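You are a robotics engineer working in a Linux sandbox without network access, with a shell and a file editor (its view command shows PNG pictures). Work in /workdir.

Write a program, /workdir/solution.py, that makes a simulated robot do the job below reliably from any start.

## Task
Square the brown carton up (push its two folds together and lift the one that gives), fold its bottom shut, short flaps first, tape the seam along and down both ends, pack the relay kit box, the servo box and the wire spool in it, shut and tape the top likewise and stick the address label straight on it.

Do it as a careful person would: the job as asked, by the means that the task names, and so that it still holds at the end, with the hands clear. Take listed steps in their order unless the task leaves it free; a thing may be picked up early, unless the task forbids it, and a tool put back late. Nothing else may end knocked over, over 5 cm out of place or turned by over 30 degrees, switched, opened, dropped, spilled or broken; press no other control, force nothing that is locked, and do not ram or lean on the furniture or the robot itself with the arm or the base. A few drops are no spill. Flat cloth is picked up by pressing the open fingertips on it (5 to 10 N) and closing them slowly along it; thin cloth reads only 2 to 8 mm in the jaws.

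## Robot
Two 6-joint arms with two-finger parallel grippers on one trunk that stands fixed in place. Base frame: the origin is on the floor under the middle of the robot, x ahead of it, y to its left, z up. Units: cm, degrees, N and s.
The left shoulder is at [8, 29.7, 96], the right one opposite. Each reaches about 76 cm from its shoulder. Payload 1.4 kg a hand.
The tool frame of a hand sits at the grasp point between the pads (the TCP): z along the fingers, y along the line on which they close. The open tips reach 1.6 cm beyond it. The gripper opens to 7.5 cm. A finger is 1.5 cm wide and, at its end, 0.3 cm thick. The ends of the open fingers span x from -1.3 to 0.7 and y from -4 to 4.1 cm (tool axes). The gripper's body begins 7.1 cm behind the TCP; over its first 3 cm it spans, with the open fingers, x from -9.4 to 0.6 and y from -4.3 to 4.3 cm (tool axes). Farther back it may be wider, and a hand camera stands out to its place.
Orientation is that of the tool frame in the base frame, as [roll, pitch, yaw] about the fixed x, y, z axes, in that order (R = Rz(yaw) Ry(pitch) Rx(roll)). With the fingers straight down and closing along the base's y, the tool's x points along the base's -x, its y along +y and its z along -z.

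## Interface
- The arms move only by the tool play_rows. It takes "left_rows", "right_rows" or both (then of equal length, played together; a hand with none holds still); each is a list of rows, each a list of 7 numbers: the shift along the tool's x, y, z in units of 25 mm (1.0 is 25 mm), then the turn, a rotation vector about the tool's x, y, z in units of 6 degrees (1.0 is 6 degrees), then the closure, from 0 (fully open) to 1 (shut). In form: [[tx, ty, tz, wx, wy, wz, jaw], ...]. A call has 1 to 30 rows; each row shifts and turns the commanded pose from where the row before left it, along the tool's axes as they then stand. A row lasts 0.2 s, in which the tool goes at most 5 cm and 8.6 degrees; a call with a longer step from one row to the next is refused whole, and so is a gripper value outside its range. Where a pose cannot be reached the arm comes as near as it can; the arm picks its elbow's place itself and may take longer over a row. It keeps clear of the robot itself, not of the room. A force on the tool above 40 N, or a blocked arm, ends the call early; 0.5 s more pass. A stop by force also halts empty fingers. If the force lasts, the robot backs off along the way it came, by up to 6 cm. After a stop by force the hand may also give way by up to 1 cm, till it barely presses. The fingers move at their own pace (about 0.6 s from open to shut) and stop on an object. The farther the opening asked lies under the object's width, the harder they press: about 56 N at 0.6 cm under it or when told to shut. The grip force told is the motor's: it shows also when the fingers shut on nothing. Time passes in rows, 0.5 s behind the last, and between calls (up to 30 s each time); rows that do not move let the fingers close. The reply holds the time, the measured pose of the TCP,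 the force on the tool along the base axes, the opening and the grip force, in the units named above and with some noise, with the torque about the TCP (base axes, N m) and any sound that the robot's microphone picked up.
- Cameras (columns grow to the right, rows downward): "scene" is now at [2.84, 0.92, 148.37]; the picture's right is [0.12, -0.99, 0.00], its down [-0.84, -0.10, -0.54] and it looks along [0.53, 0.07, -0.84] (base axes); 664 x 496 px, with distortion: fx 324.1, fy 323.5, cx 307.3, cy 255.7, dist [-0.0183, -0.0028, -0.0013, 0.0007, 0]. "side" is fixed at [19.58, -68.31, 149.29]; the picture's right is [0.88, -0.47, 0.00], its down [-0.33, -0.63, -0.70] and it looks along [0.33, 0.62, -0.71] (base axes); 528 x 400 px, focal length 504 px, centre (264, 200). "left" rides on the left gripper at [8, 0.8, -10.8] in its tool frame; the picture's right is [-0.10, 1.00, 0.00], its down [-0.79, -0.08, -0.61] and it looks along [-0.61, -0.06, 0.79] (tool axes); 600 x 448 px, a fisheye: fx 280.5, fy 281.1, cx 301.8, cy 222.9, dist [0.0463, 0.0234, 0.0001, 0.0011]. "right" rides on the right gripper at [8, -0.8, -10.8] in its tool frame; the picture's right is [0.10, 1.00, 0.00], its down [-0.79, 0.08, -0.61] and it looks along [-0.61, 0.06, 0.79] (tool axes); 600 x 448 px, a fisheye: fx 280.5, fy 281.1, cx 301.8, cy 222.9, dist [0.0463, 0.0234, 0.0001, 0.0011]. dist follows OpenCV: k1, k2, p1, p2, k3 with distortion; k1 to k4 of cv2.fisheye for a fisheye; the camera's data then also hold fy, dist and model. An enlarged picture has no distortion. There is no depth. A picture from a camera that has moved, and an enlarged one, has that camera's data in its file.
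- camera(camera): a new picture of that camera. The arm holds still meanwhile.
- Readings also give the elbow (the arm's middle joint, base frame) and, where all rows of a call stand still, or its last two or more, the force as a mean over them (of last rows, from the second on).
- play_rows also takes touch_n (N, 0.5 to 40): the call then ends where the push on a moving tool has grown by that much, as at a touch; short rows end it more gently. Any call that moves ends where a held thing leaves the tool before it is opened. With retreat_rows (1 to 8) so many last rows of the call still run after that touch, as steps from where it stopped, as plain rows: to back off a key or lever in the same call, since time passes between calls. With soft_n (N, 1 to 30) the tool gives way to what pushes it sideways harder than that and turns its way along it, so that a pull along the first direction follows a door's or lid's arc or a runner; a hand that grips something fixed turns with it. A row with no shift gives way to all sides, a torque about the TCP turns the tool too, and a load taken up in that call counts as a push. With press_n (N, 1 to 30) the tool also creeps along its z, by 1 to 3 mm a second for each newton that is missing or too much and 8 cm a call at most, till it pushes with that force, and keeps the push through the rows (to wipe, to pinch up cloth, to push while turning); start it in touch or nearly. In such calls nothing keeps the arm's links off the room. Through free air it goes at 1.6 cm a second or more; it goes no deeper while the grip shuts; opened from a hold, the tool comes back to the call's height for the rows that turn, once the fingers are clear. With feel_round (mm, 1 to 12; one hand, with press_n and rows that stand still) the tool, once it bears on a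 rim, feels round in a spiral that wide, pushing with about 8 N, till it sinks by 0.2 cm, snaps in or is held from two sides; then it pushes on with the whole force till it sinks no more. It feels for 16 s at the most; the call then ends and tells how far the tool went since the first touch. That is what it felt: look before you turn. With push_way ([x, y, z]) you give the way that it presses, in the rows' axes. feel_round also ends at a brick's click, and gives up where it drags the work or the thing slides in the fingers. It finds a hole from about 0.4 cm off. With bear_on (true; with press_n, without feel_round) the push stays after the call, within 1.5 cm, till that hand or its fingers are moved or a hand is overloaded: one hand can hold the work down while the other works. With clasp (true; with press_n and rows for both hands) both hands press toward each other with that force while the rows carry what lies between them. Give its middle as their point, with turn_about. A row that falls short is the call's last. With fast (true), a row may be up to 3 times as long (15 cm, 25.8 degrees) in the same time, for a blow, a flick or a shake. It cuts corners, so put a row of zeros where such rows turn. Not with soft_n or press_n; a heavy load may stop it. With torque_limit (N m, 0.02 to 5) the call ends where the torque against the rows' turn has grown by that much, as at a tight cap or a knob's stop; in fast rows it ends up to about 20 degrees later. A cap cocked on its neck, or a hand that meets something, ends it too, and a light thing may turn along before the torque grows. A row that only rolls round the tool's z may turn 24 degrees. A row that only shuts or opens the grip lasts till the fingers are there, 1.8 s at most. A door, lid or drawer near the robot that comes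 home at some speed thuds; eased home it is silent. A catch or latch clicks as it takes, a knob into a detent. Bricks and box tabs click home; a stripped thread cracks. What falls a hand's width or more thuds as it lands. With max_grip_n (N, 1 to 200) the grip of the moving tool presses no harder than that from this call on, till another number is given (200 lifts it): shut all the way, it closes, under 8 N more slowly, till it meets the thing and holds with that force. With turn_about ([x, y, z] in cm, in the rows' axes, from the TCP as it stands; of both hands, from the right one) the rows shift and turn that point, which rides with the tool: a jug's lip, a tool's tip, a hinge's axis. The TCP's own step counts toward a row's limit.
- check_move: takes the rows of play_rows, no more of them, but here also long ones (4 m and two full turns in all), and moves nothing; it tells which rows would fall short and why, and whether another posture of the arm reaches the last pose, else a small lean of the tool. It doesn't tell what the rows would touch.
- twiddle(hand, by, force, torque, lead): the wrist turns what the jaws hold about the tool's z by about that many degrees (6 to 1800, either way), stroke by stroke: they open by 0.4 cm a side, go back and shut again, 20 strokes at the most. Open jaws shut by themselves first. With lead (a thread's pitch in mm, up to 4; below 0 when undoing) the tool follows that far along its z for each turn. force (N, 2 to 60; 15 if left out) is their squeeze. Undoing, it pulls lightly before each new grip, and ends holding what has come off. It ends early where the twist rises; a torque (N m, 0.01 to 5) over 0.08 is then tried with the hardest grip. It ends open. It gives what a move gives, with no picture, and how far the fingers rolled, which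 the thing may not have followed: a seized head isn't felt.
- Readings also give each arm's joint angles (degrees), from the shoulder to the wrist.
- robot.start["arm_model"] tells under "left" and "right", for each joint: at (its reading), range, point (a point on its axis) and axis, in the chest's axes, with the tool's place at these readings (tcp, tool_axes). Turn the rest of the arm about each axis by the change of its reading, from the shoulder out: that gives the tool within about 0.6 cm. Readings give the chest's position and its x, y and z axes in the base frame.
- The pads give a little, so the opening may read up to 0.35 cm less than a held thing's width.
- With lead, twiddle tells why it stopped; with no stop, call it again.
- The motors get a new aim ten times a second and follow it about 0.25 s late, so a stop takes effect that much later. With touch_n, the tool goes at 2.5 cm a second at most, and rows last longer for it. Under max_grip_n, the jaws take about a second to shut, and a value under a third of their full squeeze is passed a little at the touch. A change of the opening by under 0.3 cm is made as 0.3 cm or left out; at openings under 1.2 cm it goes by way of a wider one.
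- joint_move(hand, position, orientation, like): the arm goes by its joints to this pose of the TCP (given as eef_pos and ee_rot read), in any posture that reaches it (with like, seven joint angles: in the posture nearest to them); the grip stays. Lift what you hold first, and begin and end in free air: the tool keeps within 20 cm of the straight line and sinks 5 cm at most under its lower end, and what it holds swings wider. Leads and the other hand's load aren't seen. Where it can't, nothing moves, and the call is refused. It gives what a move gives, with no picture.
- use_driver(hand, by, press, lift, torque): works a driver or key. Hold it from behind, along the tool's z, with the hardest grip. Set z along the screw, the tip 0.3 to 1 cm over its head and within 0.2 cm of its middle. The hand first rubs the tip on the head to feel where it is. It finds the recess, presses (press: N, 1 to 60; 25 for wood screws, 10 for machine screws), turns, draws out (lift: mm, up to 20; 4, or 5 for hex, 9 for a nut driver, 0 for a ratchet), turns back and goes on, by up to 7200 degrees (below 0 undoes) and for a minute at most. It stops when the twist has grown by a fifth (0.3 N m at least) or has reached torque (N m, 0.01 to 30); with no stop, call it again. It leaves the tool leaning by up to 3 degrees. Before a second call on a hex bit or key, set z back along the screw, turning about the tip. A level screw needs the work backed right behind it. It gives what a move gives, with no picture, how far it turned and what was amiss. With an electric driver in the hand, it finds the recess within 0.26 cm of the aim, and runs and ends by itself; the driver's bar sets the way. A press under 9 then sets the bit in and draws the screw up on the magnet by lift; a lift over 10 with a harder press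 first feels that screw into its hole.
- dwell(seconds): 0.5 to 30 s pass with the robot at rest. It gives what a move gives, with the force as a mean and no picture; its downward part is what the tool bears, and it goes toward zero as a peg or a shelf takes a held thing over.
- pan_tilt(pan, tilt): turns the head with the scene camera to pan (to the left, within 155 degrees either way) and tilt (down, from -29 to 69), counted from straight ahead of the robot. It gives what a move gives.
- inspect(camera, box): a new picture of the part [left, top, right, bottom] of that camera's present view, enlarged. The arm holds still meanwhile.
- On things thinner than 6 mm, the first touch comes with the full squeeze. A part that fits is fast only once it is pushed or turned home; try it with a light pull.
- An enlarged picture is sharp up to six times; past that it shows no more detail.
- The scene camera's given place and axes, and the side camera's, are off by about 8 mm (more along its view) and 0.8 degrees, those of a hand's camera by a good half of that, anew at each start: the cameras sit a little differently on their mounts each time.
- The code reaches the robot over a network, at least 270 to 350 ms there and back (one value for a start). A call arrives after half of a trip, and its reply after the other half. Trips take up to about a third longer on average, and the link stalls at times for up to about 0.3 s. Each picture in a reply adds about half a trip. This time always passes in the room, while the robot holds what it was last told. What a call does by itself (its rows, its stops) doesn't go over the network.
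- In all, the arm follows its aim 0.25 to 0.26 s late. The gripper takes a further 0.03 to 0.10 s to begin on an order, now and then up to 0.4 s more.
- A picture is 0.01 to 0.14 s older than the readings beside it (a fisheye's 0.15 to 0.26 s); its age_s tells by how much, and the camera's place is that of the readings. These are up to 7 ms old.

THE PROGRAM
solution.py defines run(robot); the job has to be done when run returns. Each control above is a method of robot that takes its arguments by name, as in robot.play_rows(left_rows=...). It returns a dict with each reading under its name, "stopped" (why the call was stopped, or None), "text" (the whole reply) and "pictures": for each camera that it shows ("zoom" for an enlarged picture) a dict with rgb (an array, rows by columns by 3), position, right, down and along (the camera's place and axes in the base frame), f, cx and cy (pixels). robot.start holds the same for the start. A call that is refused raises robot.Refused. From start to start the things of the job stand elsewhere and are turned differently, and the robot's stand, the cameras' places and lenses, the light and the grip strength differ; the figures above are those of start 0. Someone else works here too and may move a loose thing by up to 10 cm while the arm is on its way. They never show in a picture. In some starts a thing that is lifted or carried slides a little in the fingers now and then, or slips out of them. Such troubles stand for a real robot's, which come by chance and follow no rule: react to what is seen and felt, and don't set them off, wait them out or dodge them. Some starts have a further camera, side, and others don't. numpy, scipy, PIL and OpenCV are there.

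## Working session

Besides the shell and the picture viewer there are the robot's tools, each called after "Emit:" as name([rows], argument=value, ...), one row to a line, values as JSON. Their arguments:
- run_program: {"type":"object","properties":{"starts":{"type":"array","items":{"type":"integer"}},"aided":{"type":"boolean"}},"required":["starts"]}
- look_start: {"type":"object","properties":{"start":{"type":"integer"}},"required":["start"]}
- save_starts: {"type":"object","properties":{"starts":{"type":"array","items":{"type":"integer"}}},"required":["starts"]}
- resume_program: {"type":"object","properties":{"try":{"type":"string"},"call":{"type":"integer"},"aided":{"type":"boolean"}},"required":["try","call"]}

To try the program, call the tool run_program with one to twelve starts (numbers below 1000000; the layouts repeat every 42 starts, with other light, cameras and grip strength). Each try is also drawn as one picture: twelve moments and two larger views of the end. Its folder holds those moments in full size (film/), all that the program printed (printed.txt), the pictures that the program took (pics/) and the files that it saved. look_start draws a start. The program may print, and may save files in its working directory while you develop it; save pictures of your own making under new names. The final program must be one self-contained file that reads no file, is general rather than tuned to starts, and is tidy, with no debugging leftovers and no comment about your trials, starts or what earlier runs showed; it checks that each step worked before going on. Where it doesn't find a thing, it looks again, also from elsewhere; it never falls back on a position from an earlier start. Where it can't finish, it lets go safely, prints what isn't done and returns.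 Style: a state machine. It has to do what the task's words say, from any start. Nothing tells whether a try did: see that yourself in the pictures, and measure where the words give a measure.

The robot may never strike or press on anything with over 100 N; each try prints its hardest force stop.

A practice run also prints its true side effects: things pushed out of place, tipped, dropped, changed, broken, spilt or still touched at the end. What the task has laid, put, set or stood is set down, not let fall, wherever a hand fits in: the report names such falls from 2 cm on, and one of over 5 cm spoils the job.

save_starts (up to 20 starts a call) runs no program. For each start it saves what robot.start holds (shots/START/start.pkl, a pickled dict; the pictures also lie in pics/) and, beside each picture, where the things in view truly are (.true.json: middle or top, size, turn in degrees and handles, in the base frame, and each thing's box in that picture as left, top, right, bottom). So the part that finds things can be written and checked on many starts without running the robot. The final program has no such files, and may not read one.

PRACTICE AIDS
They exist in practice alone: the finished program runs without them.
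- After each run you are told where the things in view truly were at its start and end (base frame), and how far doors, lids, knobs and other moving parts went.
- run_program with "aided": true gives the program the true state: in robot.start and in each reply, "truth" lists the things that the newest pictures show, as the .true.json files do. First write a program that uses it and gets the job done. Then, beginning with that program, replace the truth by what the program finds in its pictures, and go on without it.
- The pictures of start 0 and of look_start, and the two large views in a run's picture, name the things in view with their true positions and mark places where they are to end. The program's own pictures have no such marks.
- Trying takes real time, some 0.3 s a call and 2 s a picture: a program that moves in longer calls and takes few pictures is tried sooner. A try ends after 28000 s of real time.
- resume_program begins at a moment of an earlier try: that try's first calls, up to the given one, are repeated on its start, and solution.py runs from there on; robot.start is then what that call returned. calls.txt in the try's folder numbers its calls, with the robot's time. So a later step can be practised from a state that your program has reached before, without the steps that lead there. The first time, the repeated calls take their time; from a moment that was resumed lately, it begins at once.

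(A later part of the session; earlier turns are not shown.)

```bash
cd /workdir; cat src/j_worker.py src/l_run.py
```

```text
# ---------------------------------------------------------------- what all steps share

RAISED = vec(0, -10, 60, 35, 90, 0)                     # joint angles that leave the table in view
FINDERS = {'gun': find_gun, 'label': find_label, **{name: lambda shot, name=name: find_item(shot, name) for name in ITEMS}}
Held = namedtuple('Held', 'name grip place')            # the place is where it can be set down


class Worker:
    """Looks at the carton and the things, moves the carton, and takes up and sets down things."""

    def __init__(self, robot):
        self.robot, self.room, self.carton, self.held = robot, Room(), None, {}
        self.arms = Arms(robot, lambda: self.room.boxes() + (self.carton.panels() if self.carton else []))
        self.eyes = Eyes(robot, self.arms)

    def raise_arms(self, *hands):
        goals = {hand: forward(hand, RAISED)[2:] for hand in hands or HANDS}
        far = {hand: goal for hand, goal in goals.items() if np.linalg.norm(goal[0] - self.arms.aim[hand][0]) > 3}
        if far:
            self.arms.travel(far)
        for hand in goals:
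            self.arms.resettle(hand)

    def look(self, *guesses):
        """Finds how the carton stands: close to a guess if it can, else by a search of the whole table."""
        guesses = guesses or (self.carton,)
        for attempt in range(4):
            centre = guesses[0].centre
            fit = CartonFit(self.eyes.close_up(centre, 24), centre)
            seen = max((fit.best(guess, () if guess.tilt else WALLS) for guess in guesses), key=fit.score)
            if fit.doubt(seen) < 0.2 and np.linalg.norm(seen.centre - centre) < 6:
                self.carton = seen
                return
            self.raise_arms()
            pan = heading(centre) + (0, 25, -25, 0)[attempt]
            guesses = (seen,) if fit.doubt(seen) < 0.2 else find_carton(self.eyes.turn_head(pan, 57), self.carton) or guesses
        raise Failed('the carton is not to be made out')

    def still_there(self):
        """Looks again when the hands have come near, as the carton may have been moved meanwhile."""
        before = self.carton
        fit = CartonFit(self.eyes.close_up(before.centre, 24), before.centre)
        seen = fit.best(before, rigid=True)
        if np.abs(seen.points - before.points)[WALLS].max() > 1.3 and fit.score(seen) > fit.score(before) + 15:
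            self.carton = seen
            raise Moved('the carton has been moved')

    def find(self, name):
        """Looks for a thing where it was last seen, then all round."""
        before = self.room.places[name]
        for pan in (None, heading(before), 0, 45, -45):
            if pan is not None:
                self.raise_arms()
                before = FINDERS[name](self.eyes.turn_head(pan, 57))
            if before is not None:
                middle = placed(ROLL * 0.7 if name == 'gun' else 3 * Z, before)
                place = FINDERS[name](self.eyes.close_up(middle, 19 if name == 'gun' else 14))
                if place is not None or pan is not None:
                    self.room.places[name] = before if place is None else place
                    return
        raise Failed('the %s is not to be seen' % name)

    def close_look(self, hand, name):
        """How far a thing lies from where it is thought to be, as the hand above it sees it."""
        self.eyes.from_hand(hand)
        return np.zeros(3)

    # -- moving the carton

    def approach(self, plan, jaw):
        self.arms.travel({hand: poses[0] for hand, poses in plan.poses.items()}, jaw)
        self.still_there()

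    def play(self, plan, steps, **options):
        return self.arms.follow([{hand: poses[k] for hand, poses in plan.poses.items()} for k in steps], **options)

    def by_flaps(self, plan, pause=None, seconds=0):
        """Takes hold of flaps, goes through the plan and lets go."""
        hands, count, before = list(plan.poses), len(next(iter(plan.poses.values()))), self.carton
        self.approach(plan, 0.5 if before.tilt == 0 else 0.07)
        self.play(plan, [1], step=1.2)
        held = self.arms.grip(hands, 1) > 0.1
        if held:
            self.play(plan, range(2, pause or count - 1), step=1.5)
            if pause:
                self.arms.wait(seconds)
                self.play(plan, range(pause, count - 1), step=1.5)
            self.carton = plan.goal
        self.arms.grip(hands, 0.55)
        self.play(plan, [-1 if held else 0], step=1.5)
        self.raise_arms(*hands)
        self.look()
        if not held:
            raise Failed('the flap was missed')

    def by_clasp(self, plan):
        """Carries the carton between the fingertips."""
        self.approach(plan, 1)
        self.play(plan, [1], step=0.6)
        courses = [{hand: poses[k] for hand, poses in plan.poses.items()} for k in range(1, len(plan.poses[LEFT]) - 1)]
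        force = 9 if self.carton.flaps[4:].min() > 80 or self.carton.flaps[:4].min() > 80 else 4
        self.arms.follow([{hand: pressing(hand, pose, force * unit(poses[OTHER[hand]][0] - pose[0])) for hand, pose in poses.items()}
                          for poses in courses], step=1)
        self.carton = plan.goal
        self.play(plan, [-2, -1], step=0.6)
        self.raise_arms()
        self.look()

    def bring(self, ideal, plan, good=1.0, spread=30):
        """Takes the standing carton to a place where `plan` can be done, if it isn't at one, and returns that plan."""
        for attempt in range(4):
            self.carton = self.carton.facing(ideal[2])
            made = plan(self.carton)
            if attempt == 3 or made and made.score >= good:
                break
            _, way = first_good(stations(self.room, self.carton, ideal, spread),
                                lambda goal: weakest(plan_move(self.room, self.carton, goal), lambda: plan(goal)), good + 0.4)
            if not way and not made:
                halfway = self.carton.toward(self.carton.but(place=ideal), 0.5)
                _, way = first_good(stations(self.room, self.carton, halfway.place, 10), lambda goal: plan_move(self.room, self.carton, goal))
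            if not way or made and made.score > way.score - 0.3:
                break
            (self.by_flaps if len(way.poses) == 1 else self.by_clasp)(way)
            good = min(good, way.score / 2)
        if not made:
            raise Failed('there is no room to work on the carton')
        return made

    # -- taking up and setting down

    def take_up(self, hand, name, grip, poses, width):
        """Goes down through the first two poses and shuts the jaws on a thing of that width."""
        arms = self.arms
        arms.travel({hand: poses[0]}, 0.2 if name == 'gun' else 0)
        off = self.close_look(hand, name)
        arms.line(hand, *[(p + off, R) for p, R in poses[:2]], step=1)
        if abs(arms.grip([hand], 1) - width) > 0.7:
            arms.grip([hand], 0)
            arms.line(hand, poses[0], step=1.5)
            raise Failed('the %s was missed' % name)
        self.held[hand] = Held(name, grip, self.room.places.pop(name))
        arms.load[hand] = in_tool(grip, GUN_BALLS + vec(0, 0, 0, 1.5) if name == 'gun' else item_balls(name))

    def let_go(self, hand, opening):
        self.arms.grip([hand], max(0, 1 - opening / 7.5))
        self.arms.load[hand] = ()
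        return self.held.pop(hand)

    def take_gun(self, grip):
        place = self.room.places['gun']
        grasp = gun_grasp(place, grip)
        self.take_up(RIGHT, 'gun', grip, [backed(grasp, 7), grasp], 2 * HANDLE[1])
        self.arms.line(RIGHT, laden(gun_grasp(place, grip, 3), grip), step=0.7)

    def lay_gun(self, place):
        """Lowers the gun from just above a place, until the table bears it, and lets go."""
        grip = self.held[RIGHT].grip
        self.arms.line(RIGHT, laden(gun_grasp(place, grip, 2.5), grip), step=1)
        self.arms.line(RIGHT, laden(gun_grasp(place, grip), grip, 0.5), gun_grasp(place, grip, -0.2), step=0.4)
        self.let_go(RIGHT, 6)
        self.room.places['gun'] = place
        self.arms.line(RIGHT, backed(gun_grasp(place, grip), 7), step=1.5)

    def move_gun(self, goal):
        plan = plan_gun_move(self.room, self.carton, self.room.places['gun'], goal)
        if not plan:
            raise Failed('there is no room to move the gun')
        self.take_gun(plan.goal)
        self.arms.line(RIGHT, *[laden(pose, plan.goal) for pose in plan.poses[RIGHT][2:-2]], step=1.2)
        self.lay_gun(goal)
        self.raise_arms(RIGHT)
        self.find('gun')

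    def set_down(self, hand, place=None):
        """Sets down what a hand holds, at a place or else where it was taken from."""
        name, grip, home = self.held[hand]
        place = home if place is None else place
        if name == 'gun':
            self.arms.travel({RIGHT: laden(gun_grasp(place, grip, 7), grip)})
            self.lay_gun(place)
        else:
            self.room.places[name] = place
            poses = plan_pick(self.room, self.carton, name, hand, grip).poses[hand]
            self.arms.travel({hand: poses[2]})
            self.arms.line(hand, poses[1], step=0.7)
            self.let_go(hand, 7.5)
            self.arms.line(hand, poses[0], step=1.5)

    def recover(self):
        """Sets down what the hands hold and takes them clear."""
        for hand in list(self.held):
            self.set_down(hand)
        self.raise_arms()
        if self.carton:
            self.look()


class Stroke:
    """Runs the gun's roller over the carton: x counts toward its far end and z from its top."""

    def __init__(self, arms, carton):
        self.arms, self.carton, self.roller, self.side, self.heard = arms, carton, ROLLER, 0.0, ''

    def where(self):
        return (self.arms.point(RIGHT, in_tool(WORK_GRIP, self.roller)) - self.carton.on_top(0, 0)) @ self.carton.R

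    def command(self, x, z, steepness, push=(0, 0)):
        pose = laden(gun_pose(self.carton, x, self.side, z, steepness, self.roller), WORK_GRIP)
        return pressing(RIGHT, pose, self.carton.R @ vec(push[0], 0, push[1]), in_tool(WORK_GRIP, self.roller))

    def go(self, x, z, steepness, push=(0, 0), step=0.5):
        """Goes there, pushing along x and z with so many newtons, and returns the x and z that it got to."""
        if not self.arms.line(RIGHT, self.command(x, z, steepness, push), step=step):
            raise Failed('the gun is held up')
        self.heard += ''.join(re.findall('heard:.*', self.arms.reply['text']))
        x, y, z = self.where()
        self.side = np.clip(self.side - 0.35 * y, -2, 2)
        return x, z

    def up_far_end(self):
        for push in (7, 10):
            self.go(15, -TAPE_DOWN, FAR_WALL, step=1)
            self.go(14, -TAPE_DOWN, FAR_WALL)
            x, _ = self.go(12, -TAPE_DOWN, FAR_WALL, (-push, 0))
            wall, _ = self.go(x, -1.5, FAR_WALL, (-push, 0))
            if 'rip' in self.heard:
                break
        else:
            raise Failed('the tape does not stick')
        for height in np.arange(-1.2, 4.5, 0.3):
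            x, z = self.go(wall, height, FAR_WALL, (-5, 0))
            if x < wall - 1.6:
                break
        _, z = self.go(x - 0.5, z, FAR_WALL - 2, (0, -6))
        return self.go(3, z, FIRST_STRETCH, (0, -7), 0.7)[1]

    def down_near_end(self, z):
        self.go(-2, z, 52, (0, -7), 0.7)
        _, level = self.go(-7, z + 0.5, NEAR_WALL, (0, -8), 0.7)
        for along in np.arange(-7.5, -16, -0.5):
            x, z = self.go(along, level, NEAR_WALL, (0, -8))
            if z < level - 0.8:
                break
        self.go(x, level - 2.6, NEAR_WALL)
        wall, _ = self.go(x, level - 2.8, NEAR_WALL, (7, 0))
        self.go(wall, level - 1.7 - TAPE_DOWN, NEAR_WALL, (7, 0))
        self.heard = ''
        for steepness in (40, 48, CUTTING, CUTTING + 8):
            if 'snap' not in self.heard:
                self.go(wall, level - 1.7 - TAPE_DOWN, steepness, (5, 0))

    def away(self):
        for x, z, steepness in GUN_COURSE[-2:]:
            self.go(x, z, steepness, step=1)


STEP_BACK = {'tape': 'fetch_gun', 'put': 'pick', 'shift': 'pick'}      # where a failed state starts over, if not with itself
PATIENCE = 4                                            # failures allowed to a state


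class Machine:
    """Runs the states, and after a failure brings the hands to safety and tries again."""

    def __init__(self, job):
        self.job, self.state, self.failures = job, 'survey', Counter()

    def step(self):
        try:
            self.state = getattr(self.job, self.state)()
        except (Failed, self.job.robot.Refused) as trouble:
            print('%s: %s' % (self.state, trouble))
            key = self.state, self.job.bottom_done
            self.failures[key] += 0.5 if isinstance(trouble, Moved) else 1
            if not isinstance(trouble, Moved):
                self.state = STEP_BACK.get(self.state, self.state)
                self.job.recover()
            if self.failures[key] >= PATIENCE:
                self.job.recover()
                print('Not done: the step "%s" and those after it.' % key[0])
                self.state = None


def run(robot):
    machine = Machine(Job(robot))
    while machine.state:
        machine.step()
```

```bash
cd /workdir; cat src/a_geom.py src/b_arm.py src/c_motion.py
```

```text
import re
from collections import Counter, namedtuple

import cv2
import numpy as np
from scipy import ndimage, optimize
from scipy.spatial.transform import Rotation

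X, Y, Z = np.eye(3)
LEFT, RIGHT = 'left', 'right'
HANDS = (LEFT, RIGHT)
SIGN = {LEFT: 1, RIGHT: -1}
OTHER = {LEFT: RIGHT, RIGHT: LEFT}


class Failed(Exception):
    """A step did not work."""


class Moved(Failed):
    """A thing is no longer where it was seen."""


# ---------------------------------------------------------------- geometry (cm, degrees)

def vec(*values):
    return np.array(values, float)


def unit(v):
    return v / np.linalg.norm(v, axis=-1, keepdims=True)


def cos(a):
    return np.cos(np.radians(a))


def sin(a):
    return np.sin(np.radians(a))


def wrap(a, period=360):
    return (a + period / 2) % period - period / 2


def heading(v):
    return float(np.degrees(np.arctan2(v[1], v[0])))


def turn(rotvec):
    return Rotation.from_rotvec(np.radians(rotvec)).as_matrix()


def rotvec(R):
    return np.degrees(Rotation.from_matrix(R).as_rotvec())


def rot(axis, angle):
    """Rotations about a coordinate axis (0, 1, 2); the angle may be an array."""
    angle = np.asarray(angle, float)
    R = np.zeros(angle.shape + (3, 3))
    i, j = (axis + 1) % 3, (axis + 2) % 3
    R[..., axis, axis] = 1
    R[..., i, i] = R[..., j, j] = cos(angle)
    R[..., j, i] = sin(angle)
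    R[..., i, j] = -sin(angle)
    return R


def rx(angle):
    return rot(0, angle)


def ry(angle):
    return rot(1, angle)


def rz(angle):
    return rot(2, angle)


def grid(*axes):
    """All combinations of the given values, one array for each axis."""
    return [a.ravel().astype(float) for a in np.meshgrid(*axes, indexing='ij')]


def steps_between(a, b, step, angle):
    need = max(np.linalg.norm(b[0] - a[0]) / step, np.linalg.norm(rotvec(a[1].T @ b[1])) / angle)
    return max(1, int(np.ceil(need - 1e-9)))


def between(a, b, count):
    """Poses from just after a up to b."""
    w = rotvec(a[1].T @ b[1])
    return [(a[0] + (b[0] - a[0]) * k / count, a[1] @ turn(w * k / count)) for k in range(1, count + 1)]


class Box:
    """An oriented box; with `corner` its upright edges are rounded."""

    def __init__(self, centre, half, R=np.eye(3), corner=0.0):
        self.centre, self.half, self.R, self.corner = np.array(centre, float), np.array(half, float), R, corner

    def distance(self, points):
        d = np.abs((points - self.centre) @ self.R) - self.half
        flat = np.hypot(np.maximum(d[..., 0] + self.corner, 0), np.maximum(d[..., 1] + self.corner, 0))
        flat += np.minimum(np.maximum(d[..., 0], d[..., 1]) + self.corner, 0) - self.corner
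        return np.hypot(np.maximum(flat, 0), np.maximum(d[..., 2], 0)) + np.minimum(np.maximum(flat, d[..., 2]), 0)


def gap(balls, boxes):
    """Least distance, up to 8 cm, between each set of balls (..., n, 4) and the boxes."""
    least = np.full(balls.shape[:-2], 8.0)
    for box in boxes:
        local = np.abs((balls[..., :3] - box.centre) @ box.R) - box.half
        rough = np.maximum(np.maximum(local[..., 0], local[..., 1]), local[..., 2]) - balls[..., 3]
        near = rough < least[..., None]
        if near.any():
            rough[near] = box.distance(balls[near][:, :3]) - balls[near][:, 3]
            least = np.minimum(least, rough.min(-1))
    return least


def ball_gap(balls, others):
    d = np.linalg.norm(balls[..., :, None, :3] - others[..., None, :, :3], axis=-1)
    return (d - balls[..., :, None, 3] - others[..., None, :, 3]).min((-1, -2))


# ---------------------------------------------------------------- the arms: kinematics and shape

LIMITS = np.array([[-148, 173], [-88, 118], [2, 175], [-88, 88], [2, 178], [-118, 118]], float)
STIFFNESS = vec(280, 280, 280, 13.5, 13.5, 13.5)        # of the joints, N m / rad
LEVERS = vec(55, 55, 45, 30, 25, 18)                    # cm that the hand sweeps per radian of a joint
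TIP = vec(0, 0, 1.6)                                    # the fingertips in the tool frame
DOWN = np.diag([-1.0, 1.0, -1.0])                       # fingers down, hand camera toward the robot
PLATE = Box([0, 0, 81.5], [15.5, 45, 5.3])              # the arms stand on it
BODY = [Box([0, 0, 81.3], [17, 42, 5])] + [Box([4.5, y, 95], [8.8, 8.8, 9], corner=8.8) for y in (-30, 30)]
FINGER = np.array([(.4, .15, 1.4, .25), (-.3, .15, 1.4, .25), (.4, .35, 0, .4), (-1.4, .35, 0, .4),
                   (.1, .7, -2, .75), (-1.4, .7, -2, .75), (-2.8, .7, -2, .75), (-.3, 1.2, -4.2, 1.2),
                   (-2.8, 1.2, -4.2, 1.2), (-5.3, 1.2, -4.2, 1.2), (-7.8, 1.4, -5.8, 1.3)])
PALM = np.array([(x, y, -7.5, 1.5) for x in (-8, -5.5, -3, -.4) for y in (-3.1, 0, 3.1)]
                + [(-4.2, 0, z, 2.9) for z in (-10.5, -13.5, -16.6)] + [(-7.7, 0, -9.5, 1.8)]
                + [(x, 0, -12.2, .9) for x in (0, 2, 4, 6)] + [(9, 0, -12, 1.9)])
TIP_BALLS, FINGER_BALLS = 8, 22                         # so many leading balls of a hand are fingertips and fingers
UP_TO_WRIST = slice(-10)


def shoulder_base(hand):
    return vec(6, 30 * SIGN[hand], 96)


def forward(hand, q):
    """Joint points, joint axes, TCP and tool axes for joint angles (..., 6)."""
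    q, s = np.asarray(q, float), SIGN[hand]
    a = [q[..., k, None] for k in range(6)]
    out = cos(a[0]) * X - s * sin(a[0]) * Y
    across = np.cross(Z, out)
    base = shoulder_base(hand) + 0 * out
    shoulder = base + 2 * out
    elbow = shoulder + 26.4 * (sin(a[1]) * out + cos(a[1]) * Z)
    fore = a[1] + a[2]
    wrist = elbow + 24.5 * (sin(fore) * out + cos(fore) * Z) + 6 * (sin(fore) * Z - cos(fore) * out)
    pitch = fore + a[3] - 90
    link, up = cos(pitch) * out - sin(pitch) * Z, sin(pitch) * out + cos(pitch) * Z
    hub = wrist + 7.4 * link
    z = sin(a[4]) * link - s * cos(a[4]) * across
    x = -cos(a[5]) * up + s * sin(a[5]) * np.cross(z, up)
    points = np.stack([base, shoulder, elbow, wrist, hub, hub], -2)
    axes = np.stack([-s * Z + 0 * out, across, across, across, s * up, -s * z], -2)
    return points, axes, hub + 16.63 * z + 4.4 * x, np.stack([x, np.cross(z, x), z], -1)


def inverse(hand, p, R):
    """Joint angles for tool poses, and how many degrees they keep from the joints' ends."""
    s, x, z = SIGN[hand], R[..., 0], R[..., 2]
    hub = p - 4.4 * x - 16.63 * z - shoulder_base(hand)
    radius = np.hypot(hub[..., 0], hub[..., 1])
    out = hub * vec(1, 1, 0) / radius[..., None]
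    pitch = np.arctan2(-z[..., 2], (z * out).sum(-1))
    side = np.arcsin(np.clip((z * np.cross(Z, out)).sum(-1), -1, 1))
    r, h = radius - 2 - 7.4 * np.cos(pitch), hub[..., 2] + 7.4 * np.sin(pitch)
    upper, fore = 26.4, np.hypot(24.5, 6)
    bend = np.arccos(np.clip((r * r + h * h - upper ** 2 - fore ** 2) / (2 * upper * fore), -1, 1))
    q2 = np.arctan2(r, h) - np.arctan2(fore * np.sin(bend), upper + fore * np.cos(bend))
    q4 = bend + np.arctan2(6, 24.5)
    x0 = -np.sin(pitch)[..., None] * out - np.cos(pitch)[..., None] * Z
    roll = np.arctan2((x * np.cross(z, x0)).sum(-1), (x * x0).sum(-1))
    q = np.degrees(np.stack([-s * np.arctan2(hub[..., 1], hub[..., 0]), q2, q4,
                             wrap(np.pi / 2 + pitch - q2 - q4, 2 * np.pi), np.pi / 2 + s * side, -s * roll], -1))
    stretch = 8 * (upper + fore - 0.5 - np.hypot(r, h))
    return q, np.minimum(joint_room(q), stretch)


def joint_room(q):
    return np.minimum(q - LIMITS[:, 0], LIMITS[:, 1] - q).min(-1)


def hand_balls(opening, load=()):
    finger = FINGER + vec(0, opening / 2, 0, 0)
    both = np.stack([finger, finger * vec(1, -1, 1, 1)], 1).reshape(-1, 4)
    return np.vstack([both, PALM, np.reshape(load, (-1, 4))])


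def arm_balls(hand, q, opening=0.0, load=()):
    """Balls (..., n, 4) that cover the hand, what it carries, and the arm."""
    points, axes, p, R = forward(hand, q)
    local = hand_balls(opening, load)
    shoulder, elbow, wrist, hub = (points[..., k, :] for k in (1, 2, 3, 4))
    across, up = axes[..., 1, :], SIGN[hand] * axes[..., 4, :]
    crook = elbow + 6 * np.cross(unit(wrist - elbow), across)
    links = [(hub + k * up, 3.2) for k in (4, 7)] + [(wrist + k * across, 3.3) for k in (-1.5, 1.5)]
    links += [((wrist + hub) / 2 + 5 * up, 3.0)]
    links += [(crook + (wrist - crook) * k, 3.7) for k in (0, .2, .4, .6, .8)]
    links += [(shoulder + (elbow - shoulder) * k, 4.3) for k in (.2, .4, .6, .8, 1)]
    centres = np.concatenate([p[..., None, :] + local[:, :3] @ np.swapaxes(R, -1, -2),
                              np.stack([c for c, _ in links], -2)], -2)
    radii = np.r_[local[:, 3], [r for _, r in links]]
    return np.concatenate([centres, np.broadcast_to(radii[:, None], centres.shape[:-1] + (1,))], -1)


def pressing(hand, pose, force, at=TIP):
    """The pose to command so that the soft joints stand at `pose` while the point `at` pushes with `force`."""
    q = inverse(hand, *pose)[0]
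    points, axes, p, R = forward(hand, q)
    torque = np.cross(axes, (p + R @ at - points) / 100) @ np.asarray(force, float)
    return forward(hand, q + np.degrees(torque / STIFFNESS))[2:]


def pointing(yaw, pitch, roll=0):
    """Tool axes with the fingers toward `yaw`, `pitch` below level; at roll 0 the hand camera is underneath."""
    return rz(yaw) @ ry(np.asarray(pitch) - 90) @ DOWN @ rz(roll)


def tip_at(point, R):
    return point - R @ TIP, R


# ---------------------------------------------------------------- moving the arms

class Arms:
    """Keeps the commanded poses, plans ways round obstacles and plays them as rows."""

    def __init__(self, robot, obstacles):
        self.robot, self.obstacles, self.reply = robot, obstacles, robot.start
        self.aim = {hand: self.pose(hand) for hand in HANDS}
        self.jaw = {hand: 0.0 for hand in HANDS}
        self.load = {hand: () for hand in HANDS}
        self.astray = set()                             # hands whose commanded pose is only roughly known
        self.random = np.random.default_rng(0)

    def pose(self, hand):
        R = Rotation.from_euler('xyz', self.reply[hand + '_ee_rot'], degrees=True).as_matrix()
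        return np.array(self.reply[hand + '_eef_pos']), R

    def point(self, hand, local=TIP):
        p, R = self.pose(hand)
        return p + R @ local

    def opening(self, hand):
        return self.reply[hand + '_grip_width']

    def balls(self, hand):
        return arm_balls(hand, inverse(hand, *self.pose(hand))[0], self.opening(hand), self.load[hand])

    def play(self, paths, jaws=None, jaws_over=(0, 0), **options):
        """Plays lists of poses for one or both hands; the jaws change over the given share of them.

        Returns whether every row ran."""
        count = max(len(path) for path in paths.values())
        before, rows = dict(self.jaw), {}
        self.jaw.update(jaws or {})
        for hand, path in paths.items():
            paths[hand] = path = [self.aim[hand]] + path + path[-1:] * (count - len(path))
            jaw = np.interp(np.arange(1, count + 1) / count, np.add(jaws_over, [-1e-6, 0]), [before[hand], self.jaw[hand]])
            rows[hand] = [[*map(float, a[1].T @ (b[0] - a[0]) / 2.5), *map(float, rotvec(a[1].T @ b[1]) / 6), float(j)]
                          for a, b, j in zip(path, path[1:], jaw)]
            self.aim[hand] = path[-1]
        for first in range(0, count, 30):
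            self.reply = self.robot.play_rows(**{h + '_rows': r[first:first + 30] for h, r in rows.items()}, **options)
            stopped = self.reply['stopped']
            if stopped or 'out of reach' in self.reply['text']:
                row = re.search(r'on the row (\d+)', stopped or '')
                self.astray.update(paths)
                for hand, path in paths.items():
                    self.aim[hand] = self.pose(hand)
                    if row:
                        self.aim[hand] = self._stop_on(path, min(first + int(row.group(1)), count), self.aim[hand][0])
                return False
        return True

    @staticmethod
    def _stop_on(path, row, place):
        start, way = path[max(0, row - 4)][0], path[row][0] - path[max(0, row - 4)][0]
        return start + way * ((place - start) @ way) / max(way @ way, 1e-9), path[row][1]

    def follow(self, stations, step=2.5, jaws=None, **options):
        """Goes in straight lines through stations, each a dict of poses for the hands that move."""
        last, paths = dict(self.aim), {hand: [] for hand in stations[0]}
        for station in stations:
            count = max(steps_between(last[hand], station[hand], step, 3 * min(step, 2.5)) for hand in paths)
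            for hand in paths:
                paths[hand] += between(last[hand], station[hand], count)
            last = station
        return self.play(paths, jaws, **options)

    def line(self, hand, *poses, jaw=None, **options):
        return self.follow([{hand: pose} for pose in poses], jaws=None if jaw is None else {hand: jaw}, **options)

    def shift(self, hand, by, **options):
        return self.line(hand, (self.aim[hand][0] + by, self.aim[hand][1]), **options)

    def grip(self, hands, jaw, **options):
        """Opens or shuts the jaws of hands at rest; returns the narrowest opening."""
        self.play({hand: [self.aim[hand]] * 4 for hand in hands}, dict.fromkeys(hands, jaw), **options)
        return min(self.opening(hand) for hand in hands)

    def wait(self, seconds):
        self.reply = self.robot.dwell(seconds=seconds)

    def resettle(self, hand):
        """Makes the commanded pose of a hand in free air known again."""
        if hand in self.astray:
            p, R = self.aim[hand]
            self.reply = self.robot.joint_move(hand=hand, position=p.tolist(), like=np.insert(inverse(hand, p, R)[0], 2, 0).tolist(),
                                               orientation=Rotation.from_matrix(R).as_euler('xyz', degrees=True).tolist())
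            self.astray.discard(hand)

    def travel(self, goals, jaw=None, room=2.0):
        """Takes hands to poses by ways that keep clear of everything: together where they can, else one after the other."""
        for _ in range(3):
            paths = {hand: self._path(hand, goal, jaw, room) for hand, goal in goals.items()}
            count = max(len(path) for path in paths.values())
            if len(paths) == 2:
                balls = [arm_balls(hand, np.array([inverse(hand, *pose)[0] for pose in path + path[-1:] * (count - len(path))]),
                                   7.5, self.load[hand])[:, ::2] for hand, path in paths.items()]
                if ball_gap(*balls).min() < 4:
                    for hand, goal in goals.items():
                        self.travel({hand: goal}, jaw, room)
                    return
            late = 1 - 2 / max(count, 2)
            if self.play(paths, None if jaw is None else dict.fromkeys(goals, jaw), (late, late)):
                return
            room += 1
        raise Failed('an arm is blocked')

    def _path(self, hand, goal, jaw, room):
        opening = self.opening(hand) if jaw is None else max(self.opening(hand), 7.5 * (1 - jaw))
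        end, spare = inverse(hand, *goal)
        if spare < 0:
            raise Failed('a pose is out of reach')
        way, path = self._find_way(hand, inverse(hand, *self.aim[hand])[0], end, opening, room), []
        for a, b in zip(way, way[1:]):
            count = max(1, int(np.abs(np.radians(b - a) * LEVERS).max() / 6))
            while True:
                poses = list(zip(*forward(hand, np.linspace(a, b, count + 1))[2:]))
                if all(steps_between(u, v, 4.2, 8.2) == 1 for u, v in zip(poses, poses[1:])):
                    break
                count += 1 + count // 6
            path += poses[1:] + poses[-1:]
        return path

    def _find_way(self, hand, start, end, opening, room):
        boxes, other = self.obstacles(), self.balls(OTHER[hand])[TIP_BALLS::2] + vec(0, 0, 0, 1)

        def gaps(q):
            balls = arm_balls(hand, q, opening, self.load[hand])
            return np.stack([gap(balls, [box]) for box in boxes] + [gap(balls[..., UP_TO_WRIST, :], BODY), ball_gap(balls, other)], -1)

        def sweep(a, b):
            return np.linalg.norm(np.radians(b - a) * LEVERS, axis=-1)

        ends = [(q, gaps(q) - 0.3) for q in (start, end)]

        def free(a, b):
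            q = np.linspace(a, b, 2 + int(sweep(a, b) / 1.5))
            need = np.minimum(room, np.minimum(*[g + 0.1 * sweep(e, q)[:, None] for e, g in ends]))
            return bool((gaps(q) >= need).all())

        if free(start, end):
            return [start, end]
        trees = [[(start, None)], [(end, None)]]
        for attempt in range(1500):
            tree, opposite = trees[attempt % 2], trees[1 - attempt % 2]
            root = tree[self.random.integers(len(tree))][0]
            target = root + self.random.normal(size=6) * vec(1, 1, 1, 1.5, 1.5, 2) * self.random.uniform(3, 25)
            if attempt < 8:
                p, R = forward(hand, tree[0][0])[2:]
                target = inverse(hand, p + (4 + 2 * attempt) * (Z if attempt % 4 < 2 else -R[:, 2]), R)[0]
            target = np.clip(target, LIMITS[:, 0] + 6, LIMITS[:, 1] - 6)
            target[2], target[4] = max(target[2], 30), np.clip(target[4], 15, 165)
            near = min(tree, key=lambda node: sweep(node[0], target))
            if not free(near[0], target):
                continue
            tree.append((target, near))
            meet = min(opposite, key=lambda node: sweep(node[0], target))
            if free(target, meet[0]):
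                way = self._branch(tree[-1])[::-1] + self._branch(meet)
                way = way[::-1] if attempt % 2 else way
                short = [0]
                while short[-1] < len(way) - 1:
                    here = short[-1]
                    short.append(next(k for k in range(len(way) - 1, here, -1) if k == here + 1 or free(way[here], way[k])))
                return [way[k] for k in short]
        raise Failed('no free way for the %s arm' % hand)

    @staticmethod
    def _branch(node):
        way = []
        while node:
            way.append(node[0])
            node = node[1]
        return way
```

```bash
cd /workdir; cat src/e_carton.py src/g_room.py src/h_plans.py
```

```text
# ---------------------------------------------------------------- the carton

LENGTH, WIDTH, DEPTH, FLAP, BOARD = 21.0, 15.0, 10.1, 7.5, 0.33
LONG, SHORT = (0, 2), (1, 3)                            # numbers of the walls
WALLS, FLAPS, FAR_FLAPS = range(4), range(4, 8), range(8, 12)       # numbers of the panels


class Carton:
    """Four walls, hinged to a parallelogram, with four flaps at each end; it rests on the table at (x, y, heading).

    Its x runs along the seam and its z to the end that is being worked on; `tilt` turns it about x, to 90 when it lies on
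    a long wall. `corner` is 2 when it is flat and 90 when it is square. Flaps are open at 0 and shut at 90; the first four
    belong to the working end. `contents` holds the places of the packed things in the carton's own axes."""

    def __init__(self, place, tilt=0.0, corner=90.0, flaps=(0,) * 8, contents=()):
        self.place, self.tilt, self.corner, self.flaps = np.array(place, float), tilt, corner, np.array(flaps, float)
        self.R, self.contents = rz(place[2]) @ rx(tilt), dict(contents)
        across = vec(cos(corner), sin(corner), 0)
        way = np.tile([X, across, -X, -across], (3, 1))
        out, up, short = np.cross(way, Z), np.repeat([1, 1, -1], 4)[:, None] * Z, np.arange(12) % 2
        angle = np.r_[np.zeros(4), self.flaps][:, None]
        along, face = cos(angle) * up - sin(angle) * out, cos(angle) * out + sin(angle) * up
        flap = np.arange(12) > 3
        hinges = np.tile([-WIDTH * across, LENGTH * X, WIDTH * across, -LENGTH * X], (3, 1)) / 2
        hinges += up * np.where(flap, DEPTH / 2 - BOARD * short, -DEPTH / 2)[:, None]
        self.half = np.c_[np.where(short, WIDTH, LENGTH) / 2 - 0.2 * flap * (1 + short), np.full(12, BOARD / 2),
                          np.where(flap, FLAP, DEPTH) / 2]
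        self.axes = self.R @ np.stack([np.cross(face, along), face, along], -1)
        middles = (hinges + along * self.half[:, 2:] + face * BOARD / 2) @ self.R.T
        points = middles[:, None] + (CUBE * self.half[:, None]) @ np.swapaxes(self.axes, 1, 2)
        self.centre = vec(place[0], place[1], TABLE - points[..., 2].min())
        self.hinges, self.middles, self.points = self.centre + hinges @ self.R.T, self.centre + middles, self.centre + points

    def but(self, **changes):
        return Carton(**{**{key: getattr(self, key) for key in ('place', 'tilt', 'corner', 'flaps', 'contents')}, **changes})

    def folded(self, walls, angle):
        flaps = self.flaps.copy()
        flaps[list(walls)] = angle
        return self.but(flaps=flaps)

    def toward(self, goal, share):
        return self.but(**{key: (1 - share) * getattr(self, key) + share * getattr(goal, key) for key in ('place', 'tilt', 'corner')})

    def half_turned(self):
        """The same standing carton, counted from its opposite wall."""
        return self.but(place=self.place + vec(0, 0, 180), flaps=self.flaps[[2, 3, 0, 1, 6, 7, 4, 5]],
                        contents={name: place * vec(-1, -1, 1) for name, place in self.contents.items()})

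    def facing(self, course):
        """The same standing carton, with a heading within 90 degrees of `course`."""
        carton = self if abs(wrap(self.place[2] - course)) <= 90 else self.half_turned()
        return carton.but(place=vec(*self.place[:2], course + wrap(carton.place[2] - course)))

    def other_end(self):
        """The same carton, with the other end as the working end."""
        return Carton(self.place, wrap(self.tilt + 180), 180 - self.corner, self.flaps[[6, 5, 4, 7, 2, 1, 0, 3]])

    def at(self, *local):
        return self.centre + self.R @ local

    def on_top(self, x, y, z=0.0):
        """A point counted from the middle of the shut working end."""
        return self.at(x, y, z + DEPTH / 2 + BOARD)

    def outward(self, wall):
        return self.axes[wall, :, 1]

    def panels(self, numbers=range(12), padding=0.0):
        """Boxes for the panels, padded on the outside."""
        return [Box(self.middles[k] + padding / 2 * self.axes[k, :, 1], self.half[k] + padding / 2 * Y, self.axes[k]) for k in numbers]

    def hull(self):
        local = (self.points.reshape(-1, 3) - self.centre) @ self.R
        return Box(self.at(*(local.max(0) + local.min(0)) / 2), np.ptp(local, axis=0) / 2, self.R)

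    def frame(self):
        """Points along the edges of the panels."""
        shares = np.array([(x, 0, z) for x in np.linspace(-1, 1, 7) for z in (-1, 1)] + [(-1, 0, 0), (1, 0, 0)])
        return (self.middles[:, None] + (shares * self.half[:, None]) @ np.swapaxes(self.axes, 1, 2)).reshape(-1, 3)


# ---------------------------------------------------------------- what stands where

SOLIDS = {                                              # centre, half sizes and corner radius, in a thing's own axes
    **{name: [(half[2] * Z, half, half[0] * (name == SPOOL))] for name, (_, half) in ITEMS.items()},
    'label': [((3.4, 0, 3.8), (5.1, 6, 3.8), 0), ((0, 0, FEED_HEIGHT), (5.7, 3.8, 0.1), 0)],
    'gun': [((0, 0, 2.5), (6.3, 1.1, 2.5), 0), ((12.9, 1.45, 3), (5.3, 5.3, 3), 5.3), ((19.5, -2.3, 2.9), (5, 3.6, 2.9), 1)],
    'leaflet': [((11 + 1.2 * k, 0, 2.2 + 4.4 * k), (11 - 0.4 * k, 22, 2.3), 0) for k in range(6)],
    'wall': [((0, 20, 30), (150, 20, 80), 0)],
}


class Room:
    """The places (x, y, heading) of the things, and of the table's near edge, heading across the table."""

    def __init__(self):
        self.places, self.edge = {}, None

    def boxes(self, *without):
        boxes = [Box([50, 0, TABLE - 20], [200, 200, 20])]
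        for name, place in self.places.items():
            if name not in without:
                boxes += [Box(placed(np.array(c, float), place), half, rz(place[2]), corner) for c, half, corner in SOLIDS[name]]
        return boxes

    def on_table(self, points):
        return (points - vec(*self.edge[:2], TABLE)) @ rz(self.edge[2])[:, 0]

    def room_round(self, carton):
        """How far the carton keeps from the things, the robot and the table's edge."""
        points = carton.frame()
        low = points[points[:, 2] < TABLE + 2]
        return min(gap(np.c_[points, 0 * points[:, 0]], self.boxes()[1:] + [PLATE]), self.on_table(low).min() + 2.5)

    def lets_through(self, course):
        need = min(0.8, self.room_round(course[0]) - 0.3)
        return all(self.room_round(carton) > need for carton in course[1:])


class Courses:
    """Candidate courses of poses (candidate, step) for one hand, with the room (cm) that the tightest pose of each leaves.

    Six degrees of a joint's play count as a centimetre."""

    def __init__(self, hand, p, R, cost=0.0, opening=0.0, load=()):
        self.hand, self.opening, self.load = hand, opening, load
        self.p = np.broadcast_to(p, np.broadcast_shapes(p.shape, R.shape[:-1]))
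        self.R = np.broadcast_to(R, self.p.shape + (3,))
        self.q, spare = inverse(hand, self.p, self.R)
        self.room = np.minimum(spare, 84 - np.abs(self.q[..., 4] - 90)).min(-1) / 6
        self.cost, self.checks = cost + 0 * self.room, []
        self.clear(BODY, part=UP_TO_WRIST, slack=0.3)

    def clear(self, boxes, steps=slice(None), part=slice(None), weight=1.0, slack=0.0):
        """Asks that a part of the arm keeps clear of the boxes at some steps."""
        self.checks.append((boxes, steps, part, weight, slack))
        return self

    def ranked(self, count=1, enough=2.0):
        """The best courses; the checks are made lazily, most promising courses first."""
        hope = np.minimum(self.room, enough) - self.cost
        order = [k for k in np.argsort(-hope) if self.room[k] > 0]
        found = []
        for first in range(0, len(order), 60):
            some = order[first:first + 60]
            if len(found) == count and found[-1].score >= hope[some[0]]:
                break
            balls, room = arm_balls(self.hand, self.q[some], self.opening, self.load), self.room[some]
            for boxes, steps, part, weight, slack in self.checks:
                alive = room > 0
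                if alive.any():
                    room[alive] = np.minimum(room[alive], weight * (gap(balls[alive][:, steps, part], boxes).min(-1) + slack))
            found += [Plan(min(r, enough) - self.cost[k], {self.hand: list(zip(self.p[k], self.R[k]))}, b, k)
                      for k, r, b in zip(some, room, balls) if r > 0]
            found = sorted(found, key=lambda plan: -plan.score)[:count]
        return found

    def best(self, enough=2.0):
        return (self.ranked(1, enough) or [None])[0]


Plan = namedtuple('Plan', 'score poses balls number goal', defaults=(None,) * 3)     # poses: a course for each hand
FINGERS, BEYOND_TIPS, BEYOND_FINGERS = slice(TIP_BALLS, FINGER_BALLS), slice(TIP_BALLS, None), slice(FINGER_BALLS, None)


def top(plans, goal=None):
    best = max((plan for plan in plans if plan), key=lambda plan: plan.score, default=None)
    return best._replace(goal=goal) if best and goal else best


def best_pair(first, second, count, goal=None):
    """The best two courses that keep the hands apart when they are played together."""
    ones = first.ranked(count)
    twos = second.ranked(count) if ones else []
    best = None
    for a, b in sorted(((a, b) for a in ones for b in twos), key=lambda two: -two[0].score - two[1].score)[:200]:
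        apart = ball_gap(a.balls, b.balls).min() - 0.5
        score = min(a.score, b.score, apart)
        if apart > 0 and (best is None or score > best.score):
            best = Plan(score, {**a.poses, **b.poses}, goal=goal)
            if score < apart:
                break
    return best


# ---------------------------------------------------------------- planning the work on the carton

FLAP_BITE = 1.7                                         # the grasp point lies so far inside a flap's edge
PINCH_OPEN, PINCH_SHUT, PINCH_DEPTH = 7.2, 2.1, 3.0
WIDEST_CORNER = 135


def apply(R, v):
    return (R @ v[..., None])[..., 0]


def stations(room, carton, ideal, spread=30):
    """Free places for the carton, those nearest to the ideal one first."""
    x, y, off = grid(np.arange(29, 66, 3), np.arange(-36, 37, 3), np.arange(-spread, spread + 1, 10))
    course = ideal[2] + off + np.round(0.5 * (np.degrees(np.arctan2(y, x)) - heading(ideal)))
    points = carton.but(place=vec(0, 0, 0)).frame()[::3] @ np.swapaxes(rz(course), 1, 2) + np.stack([x, y, 0 * x], -1)[:, None]
    free = np.minimum(gap(np.insert(points, 3, 0, axis=-1), room.boxes()[1:] + [PLATE]), 3 * room.on_table(points).min(-1) + 4)
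    cost = np.hypot(x - ideal[0], y - ideal[1]) / 4 + np.abs(off) / 10 + np.maximum(6 - free, 0) / 2
    return [carton.but(place=vec(x[k], y[k], course[k])) for k in np.argsort(cost)[:300] if free[k] > 1.5]


def first_good(candidates, plan, good=1.0, patience=40):
    """The first candidate whose plan scores well, or else the best of those tried, with its plan."""
    best = None, None
    for count, candidate in enumerate(candidates):
        made = plan(candidate)
        if made and (not best[1] or made.score > best[1].score):
            best = candidate, made
        if best[1] and best[1].score >= good * (1 - count / patience):
            break
    return best


def fold_arc(flat, tip, angles):
    """The way of a fingertip that lifts the fold which gives, from where it touches."""
    angles = np.array(angles, float)[:, None]
    return tip[..., None, :] + (WIDTH + 0.2) * ((cos(angles) - 1) * flat.R[:, 0] + np.maximum(sin(angles) - 0.035, 0) * Z)


def plan_squaring(room, flat):
    """The left fingertip stands behind one fold while the right one pushes the other and lifts it."""
    if room.room_round(flat.but(corner=105)) < 0.5:
        return None
    courses = []
    for hand, tilts, best_tilt in ((LEFT, (21, 27, 33), 33), (RIGHT, (8, 14), 8)):
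        s = SIGN[hand]
        off, tilt, lean = grid((-3, -1.5, 0, 1.5, 3), tilts, range(0, 61, 10))
        R = (rz(flat.place[2] + 90) @ rx(-s * tilt) @ ry(-lean) @ DOWN)[:, None]
        tip = placed(np.stack([0 * off - s * (LENGTH + WIDTH + 2.8) / 2, off, 0 * off + 0.2], -1), flat.place)
        way = tip[:, None] + 0 * fold_arc(flat, tip, [0] * 5) if hand == LEFT else fold_arc(flat, tip, (0, 30, 60, 85, 110))
        cost = np.abs(off) / 10 + np.abs(tilt - best_tilt) / 15 + np.abs(lean - 30) / 100
        courses.append(Courses(hand, way - R @ TIP, R, cost).clear(room.boxes()[1:]).clear(room.boxes()[:1], part=BEYOND_FINGERS))
    return best_pair(*courses, count=4)


def plan_drag(room, flat, goal):
    """Two fingertips press on the flat carton and slide it."""
    course = [flat.toward(goal, share) for share in np.linspace(0, 1, 4)]
    if not room.lets_through(course):
        return None
    pairs = []
    for swing in (0, -25, 25):
        line = heading(flat.centre) / 2 + swing - (goal.place[2] - flat.place[2]) / 2
        courses = []
        for hand in HANDS:
            tips = np.array([c.centre + 9 * SIGN[hand] * rz(line + c.place[2] - flat.place[2]) @ Y for c in course])
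            tips[:, 2] = TABLE + 1
            yaw, pitch = grid(range(-90, 91, 15), range(40, 91, 10))
            R = pointing(yaw, pitch)[:, None]
            courses.append(Courses(hand, tips - R @ TIP, R, (90 - pitch) / 100).clear(room.boxes(), part=BEYOND_FINGERS))
        pairs.append(best_pair(*courses, count=8))
    return top(pairs)


def flap_courses(room, hand, carton, course, wall, lift, cost=0.0):
    """Ways to hold a flap while the carton goes through a course; the first and last poses are clear of the flap."""
    off, lean, flip = grid(np.arange(-4.5, 4.6, 1.5) * (1.5 if wall in LONG else 1), range(-75, 76, 15), (0, 180))
    course = [carton] + course + course[-1:]
    axes = np.array([c.axes[4 + wall] for c in course])
    p = np.array([c.middles[4 + wall] for c in course]) + (FLAP / 2 - FLAP_BITE) * axes[..., 2]
    p[0], p[-1] = (p[0] + p[1]) / 2 + 4.5 * axes[0, :, 2], p[-1] + 4.3 * axes[-1, :, 2]
    p[2:-2, 2] += lift
    axes[0] = axes[1]
    courses = Courses(hand, p + off[:, None, None] * axes[..., 0], axes @ (ry(lean) @ DOWN @ rz(flip))[:, None],
                      cost + np.abs(lean) / 150 + np.abs(off) / 20, 3.5)
    for step in (1, len(course) // 2, -2):
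        courses.clear(course[step].panels([4 + wall]), [step], BEYOND_FINGERS)
        courses.clear(course[step].panels(set(range(12)) - {4 + wall}), [step], slack=0.3)
    return courses.clear(room.boxes())


def plan_carry(room, carton, goal):
    """One hand takes the carton by an open flap and turns, tips or slides it to the goal.

    A lying carton is taken by its upper flap, which bends up to meet the slanting hand."""
    shares = np.linspace(0, 1, 7)
    course = [carton.toward(goal, share) for share in shares]
    if not room.lets_through(course):
        return None
    if carton.tilt == 0:
        walls = [wall for wall in WALLS if carton.flaps[wall] < 30]
        return top((flap_courses(room, hand, carton, course, wall, 0.2).best() for hand in HANDS for wall in walls), goal)
    plans = []
    for bend in (20, 30, 40):
        bent = [c.folded([2], -bend * (1 - share)) for c, share in zip(course, shares)]
        plans += [flap_courses(room, hand, carton, bent, 2, 0.4, bend / 60).best() for hand in HANDS]
    return top(plans, goal)


def plan_shear(room, carton, corner):
    """The hands hold opposite flaps and shear the tube to the given corner and back to square."""
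    pairs = []
    for share in (0.5, 0, 1):
        corners = np.r_[np.linspace(carton.corner, corner, 5), (corner + 90) / 2, 90]
        course = [carton.but(corner=c, place=carton.place - share * (c - carton.corner) * Z) for c in corners]
        if room.lets_through(course):
            pairs += [best_pair(flap_courses(room, LEFT, carton, course, wall, 0.1),
                                flap_courses(room, RIGHT, carton, course, (wall + 2) % 4, 0.1), 12, course[-1])
                      for wall in WALLS if carton.outward(wall)[1] > -0.3]
    return top(pairs)


def flap_arc(carton, wall, angles, radius):
    """Points on the outside of a flap at the given angles."""
    angles, out = np.array(angles, float)[:, None], carton.outward(wall)
    return carton.hinges[4 + wall] + radius * (cos(angles) * Z - sin(angles) * out) + 0.5 * (cos(angles) * out + sin(angles) * Z)


def facing_walls(carton, walls):
    """For each hand the wall that lies on its side."""
    order = sorted(walls, key=lambda wall: -(carton.outward(wall) @ rz(heading(carton.centre) / 2))[1])
    return dict(zip(HANDS, order))


def plan_short(room, carton):
    """Each open hand folds a short flap in with one finger, then pinches it against its wall."""
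    courses = []
    for hand, wall in facing_walls(carton, SHORT).items():
        off, lean, slant, flip = grid(np.arange(-4, 4.1, 1), range(-30, 31, 5), (0, 20, 40), (0, 180))
        frame, out, hinge = carton.axes[wall], carton.outward(wall), carton.hinges[4 + wall]
        pinch = hinge - ((PINCH_OPEN + PINCH_SHUT) / 2 - BOARD) * out
        inner = np.vstack([flap_arc(carton, wall, (-25, 10, 50, 90), 5.5), pinch - PINCH_DEPTH * Z, pinch + 3 * Z])
        R = frame @ rx(-slant[:, None] * vec(1, 1, 0.8, 0.3, 0, 0.3)) @ (ry(lean) @ DOWN @ rz(flip))[:, None]
        outer = R[..., 1] * np.sign(R[..., 1] @ out)[..., None]
        p = inner + PINCH_OPEN / 2 * outer - R @ TIP + off[:, None, None] * frame[:, 0]
        cost = np.abs(off) / 20 + np.abs(lean) / 100 + slant / 200
        courses.append(Courses(hand, p, R, cost, PINCH_OPEN).clear(carton.panels([0, 2, 4, 6]), weight=1.5).clear(room.boxes()))
    return best_pair(*courses, count=10)


LONG_ANGLES, LONG_RADIUS = (-30, 0, 25, 50, 75, 90), 6.0


def plan_long(room, carton):
    """Each closed hand folds a long flap down; the last pose stands against the wall below that flap."""
    courses = []
    for hand, wall in facing_walls(carton, LONG).items():
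        yaw, pitch, roll = grid(range(-180, 180, 15), range(30, 91, 10), range(-105, 106, 15))
        R = pointing(yaw, pitch, roll)[:, None]
        tips = np.vstack([flap_arc(carton, wall, LONG_ANGLES, LONG_RADIUS), flap_arc(carton, wall, [0], -0.3)])
        one = Courses(hand, tips - R @ TIP, R, np.abs(roll) / 500 + 1 + R[:, 0, :, 2] @ unit(carton.outward(wall) + Z))
        for step, angle in ((1, 0), (3, 50), (5, 90), (6, 0)):
            flap = carton.folded(LONG, angle).panels([4 + wall])
            one.clear(flap, [step], FINGERS, 3, 0.35).clear(flap, [step], BEYOND_FINGERS)
        beyond = Box(carton.centre - 11.5 * carton.outward(wall), [30, 10, 40], carton.R)
        courses.append(one.clear([beyond] + room.boxes() + carton.panels(WALLS), part=BEYOND_FINGERS))
    return best_pair(*courses, count=6)


def plan_clasp(room, carton, goal):
    """The fingertips clasp the short walls and carry the carton; the first and last poses stand off the walls."""
    course = [carton.toward(goal, share) for share in np.linspace(0, 1, 7)]
    if not room.lets_through(course):
        return None
    course = course[:1] * 2 + course + course[-1:] * 2
    frames, lift = np.array([c.R for c in course]), np.r_[0, 0, [1.5] * 7, 0, 0][:, None] * Z
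    courses = []
    for hand, wall in facing_walls(carton, SHORT).items():
        side = 2 - wall
        swing, slant, roll = grid(range(-180, 180, 15), (25, 35, 45, 55), range(-180, 180, 30))
        R = frames @ (rx(swing) @ pointing(90 + 90 * side, slant, roll))[:, None]
        off = side * (LENGTH / 2 + BOARD + np.r_[3, np.zeros(9), 3])
        p = np.array([c.at(x, 0, -1) for c, x in zip(course, off)]) + lift - R @ TIP
        one = Courses(hand, p, R, slant / 200).clear(room.boxes())
        for step in (1, 5, 9):
            one.clear([course[step].hull()], [step], BEYOND_FINGERS, slack=0.5)
        courses.append(one)
    return best_pair(*courses, count=6, goal=goal)


def plan_move(room, carton, goal):
    """Moves the standing carton by an open flap, or clasped when it has none."""
    return (plan_carry if carton.flaps[:4].min() < 30 else plan_clasp)(room, carton, goal)


def weakest(main, *others):
    """The main plan, scored by the worst of it and of the others, which are only made when needed."""
    for other in others:
        other = main and other()
        main = other and main._replace(score=min(main.score, other.score))
    return main
```

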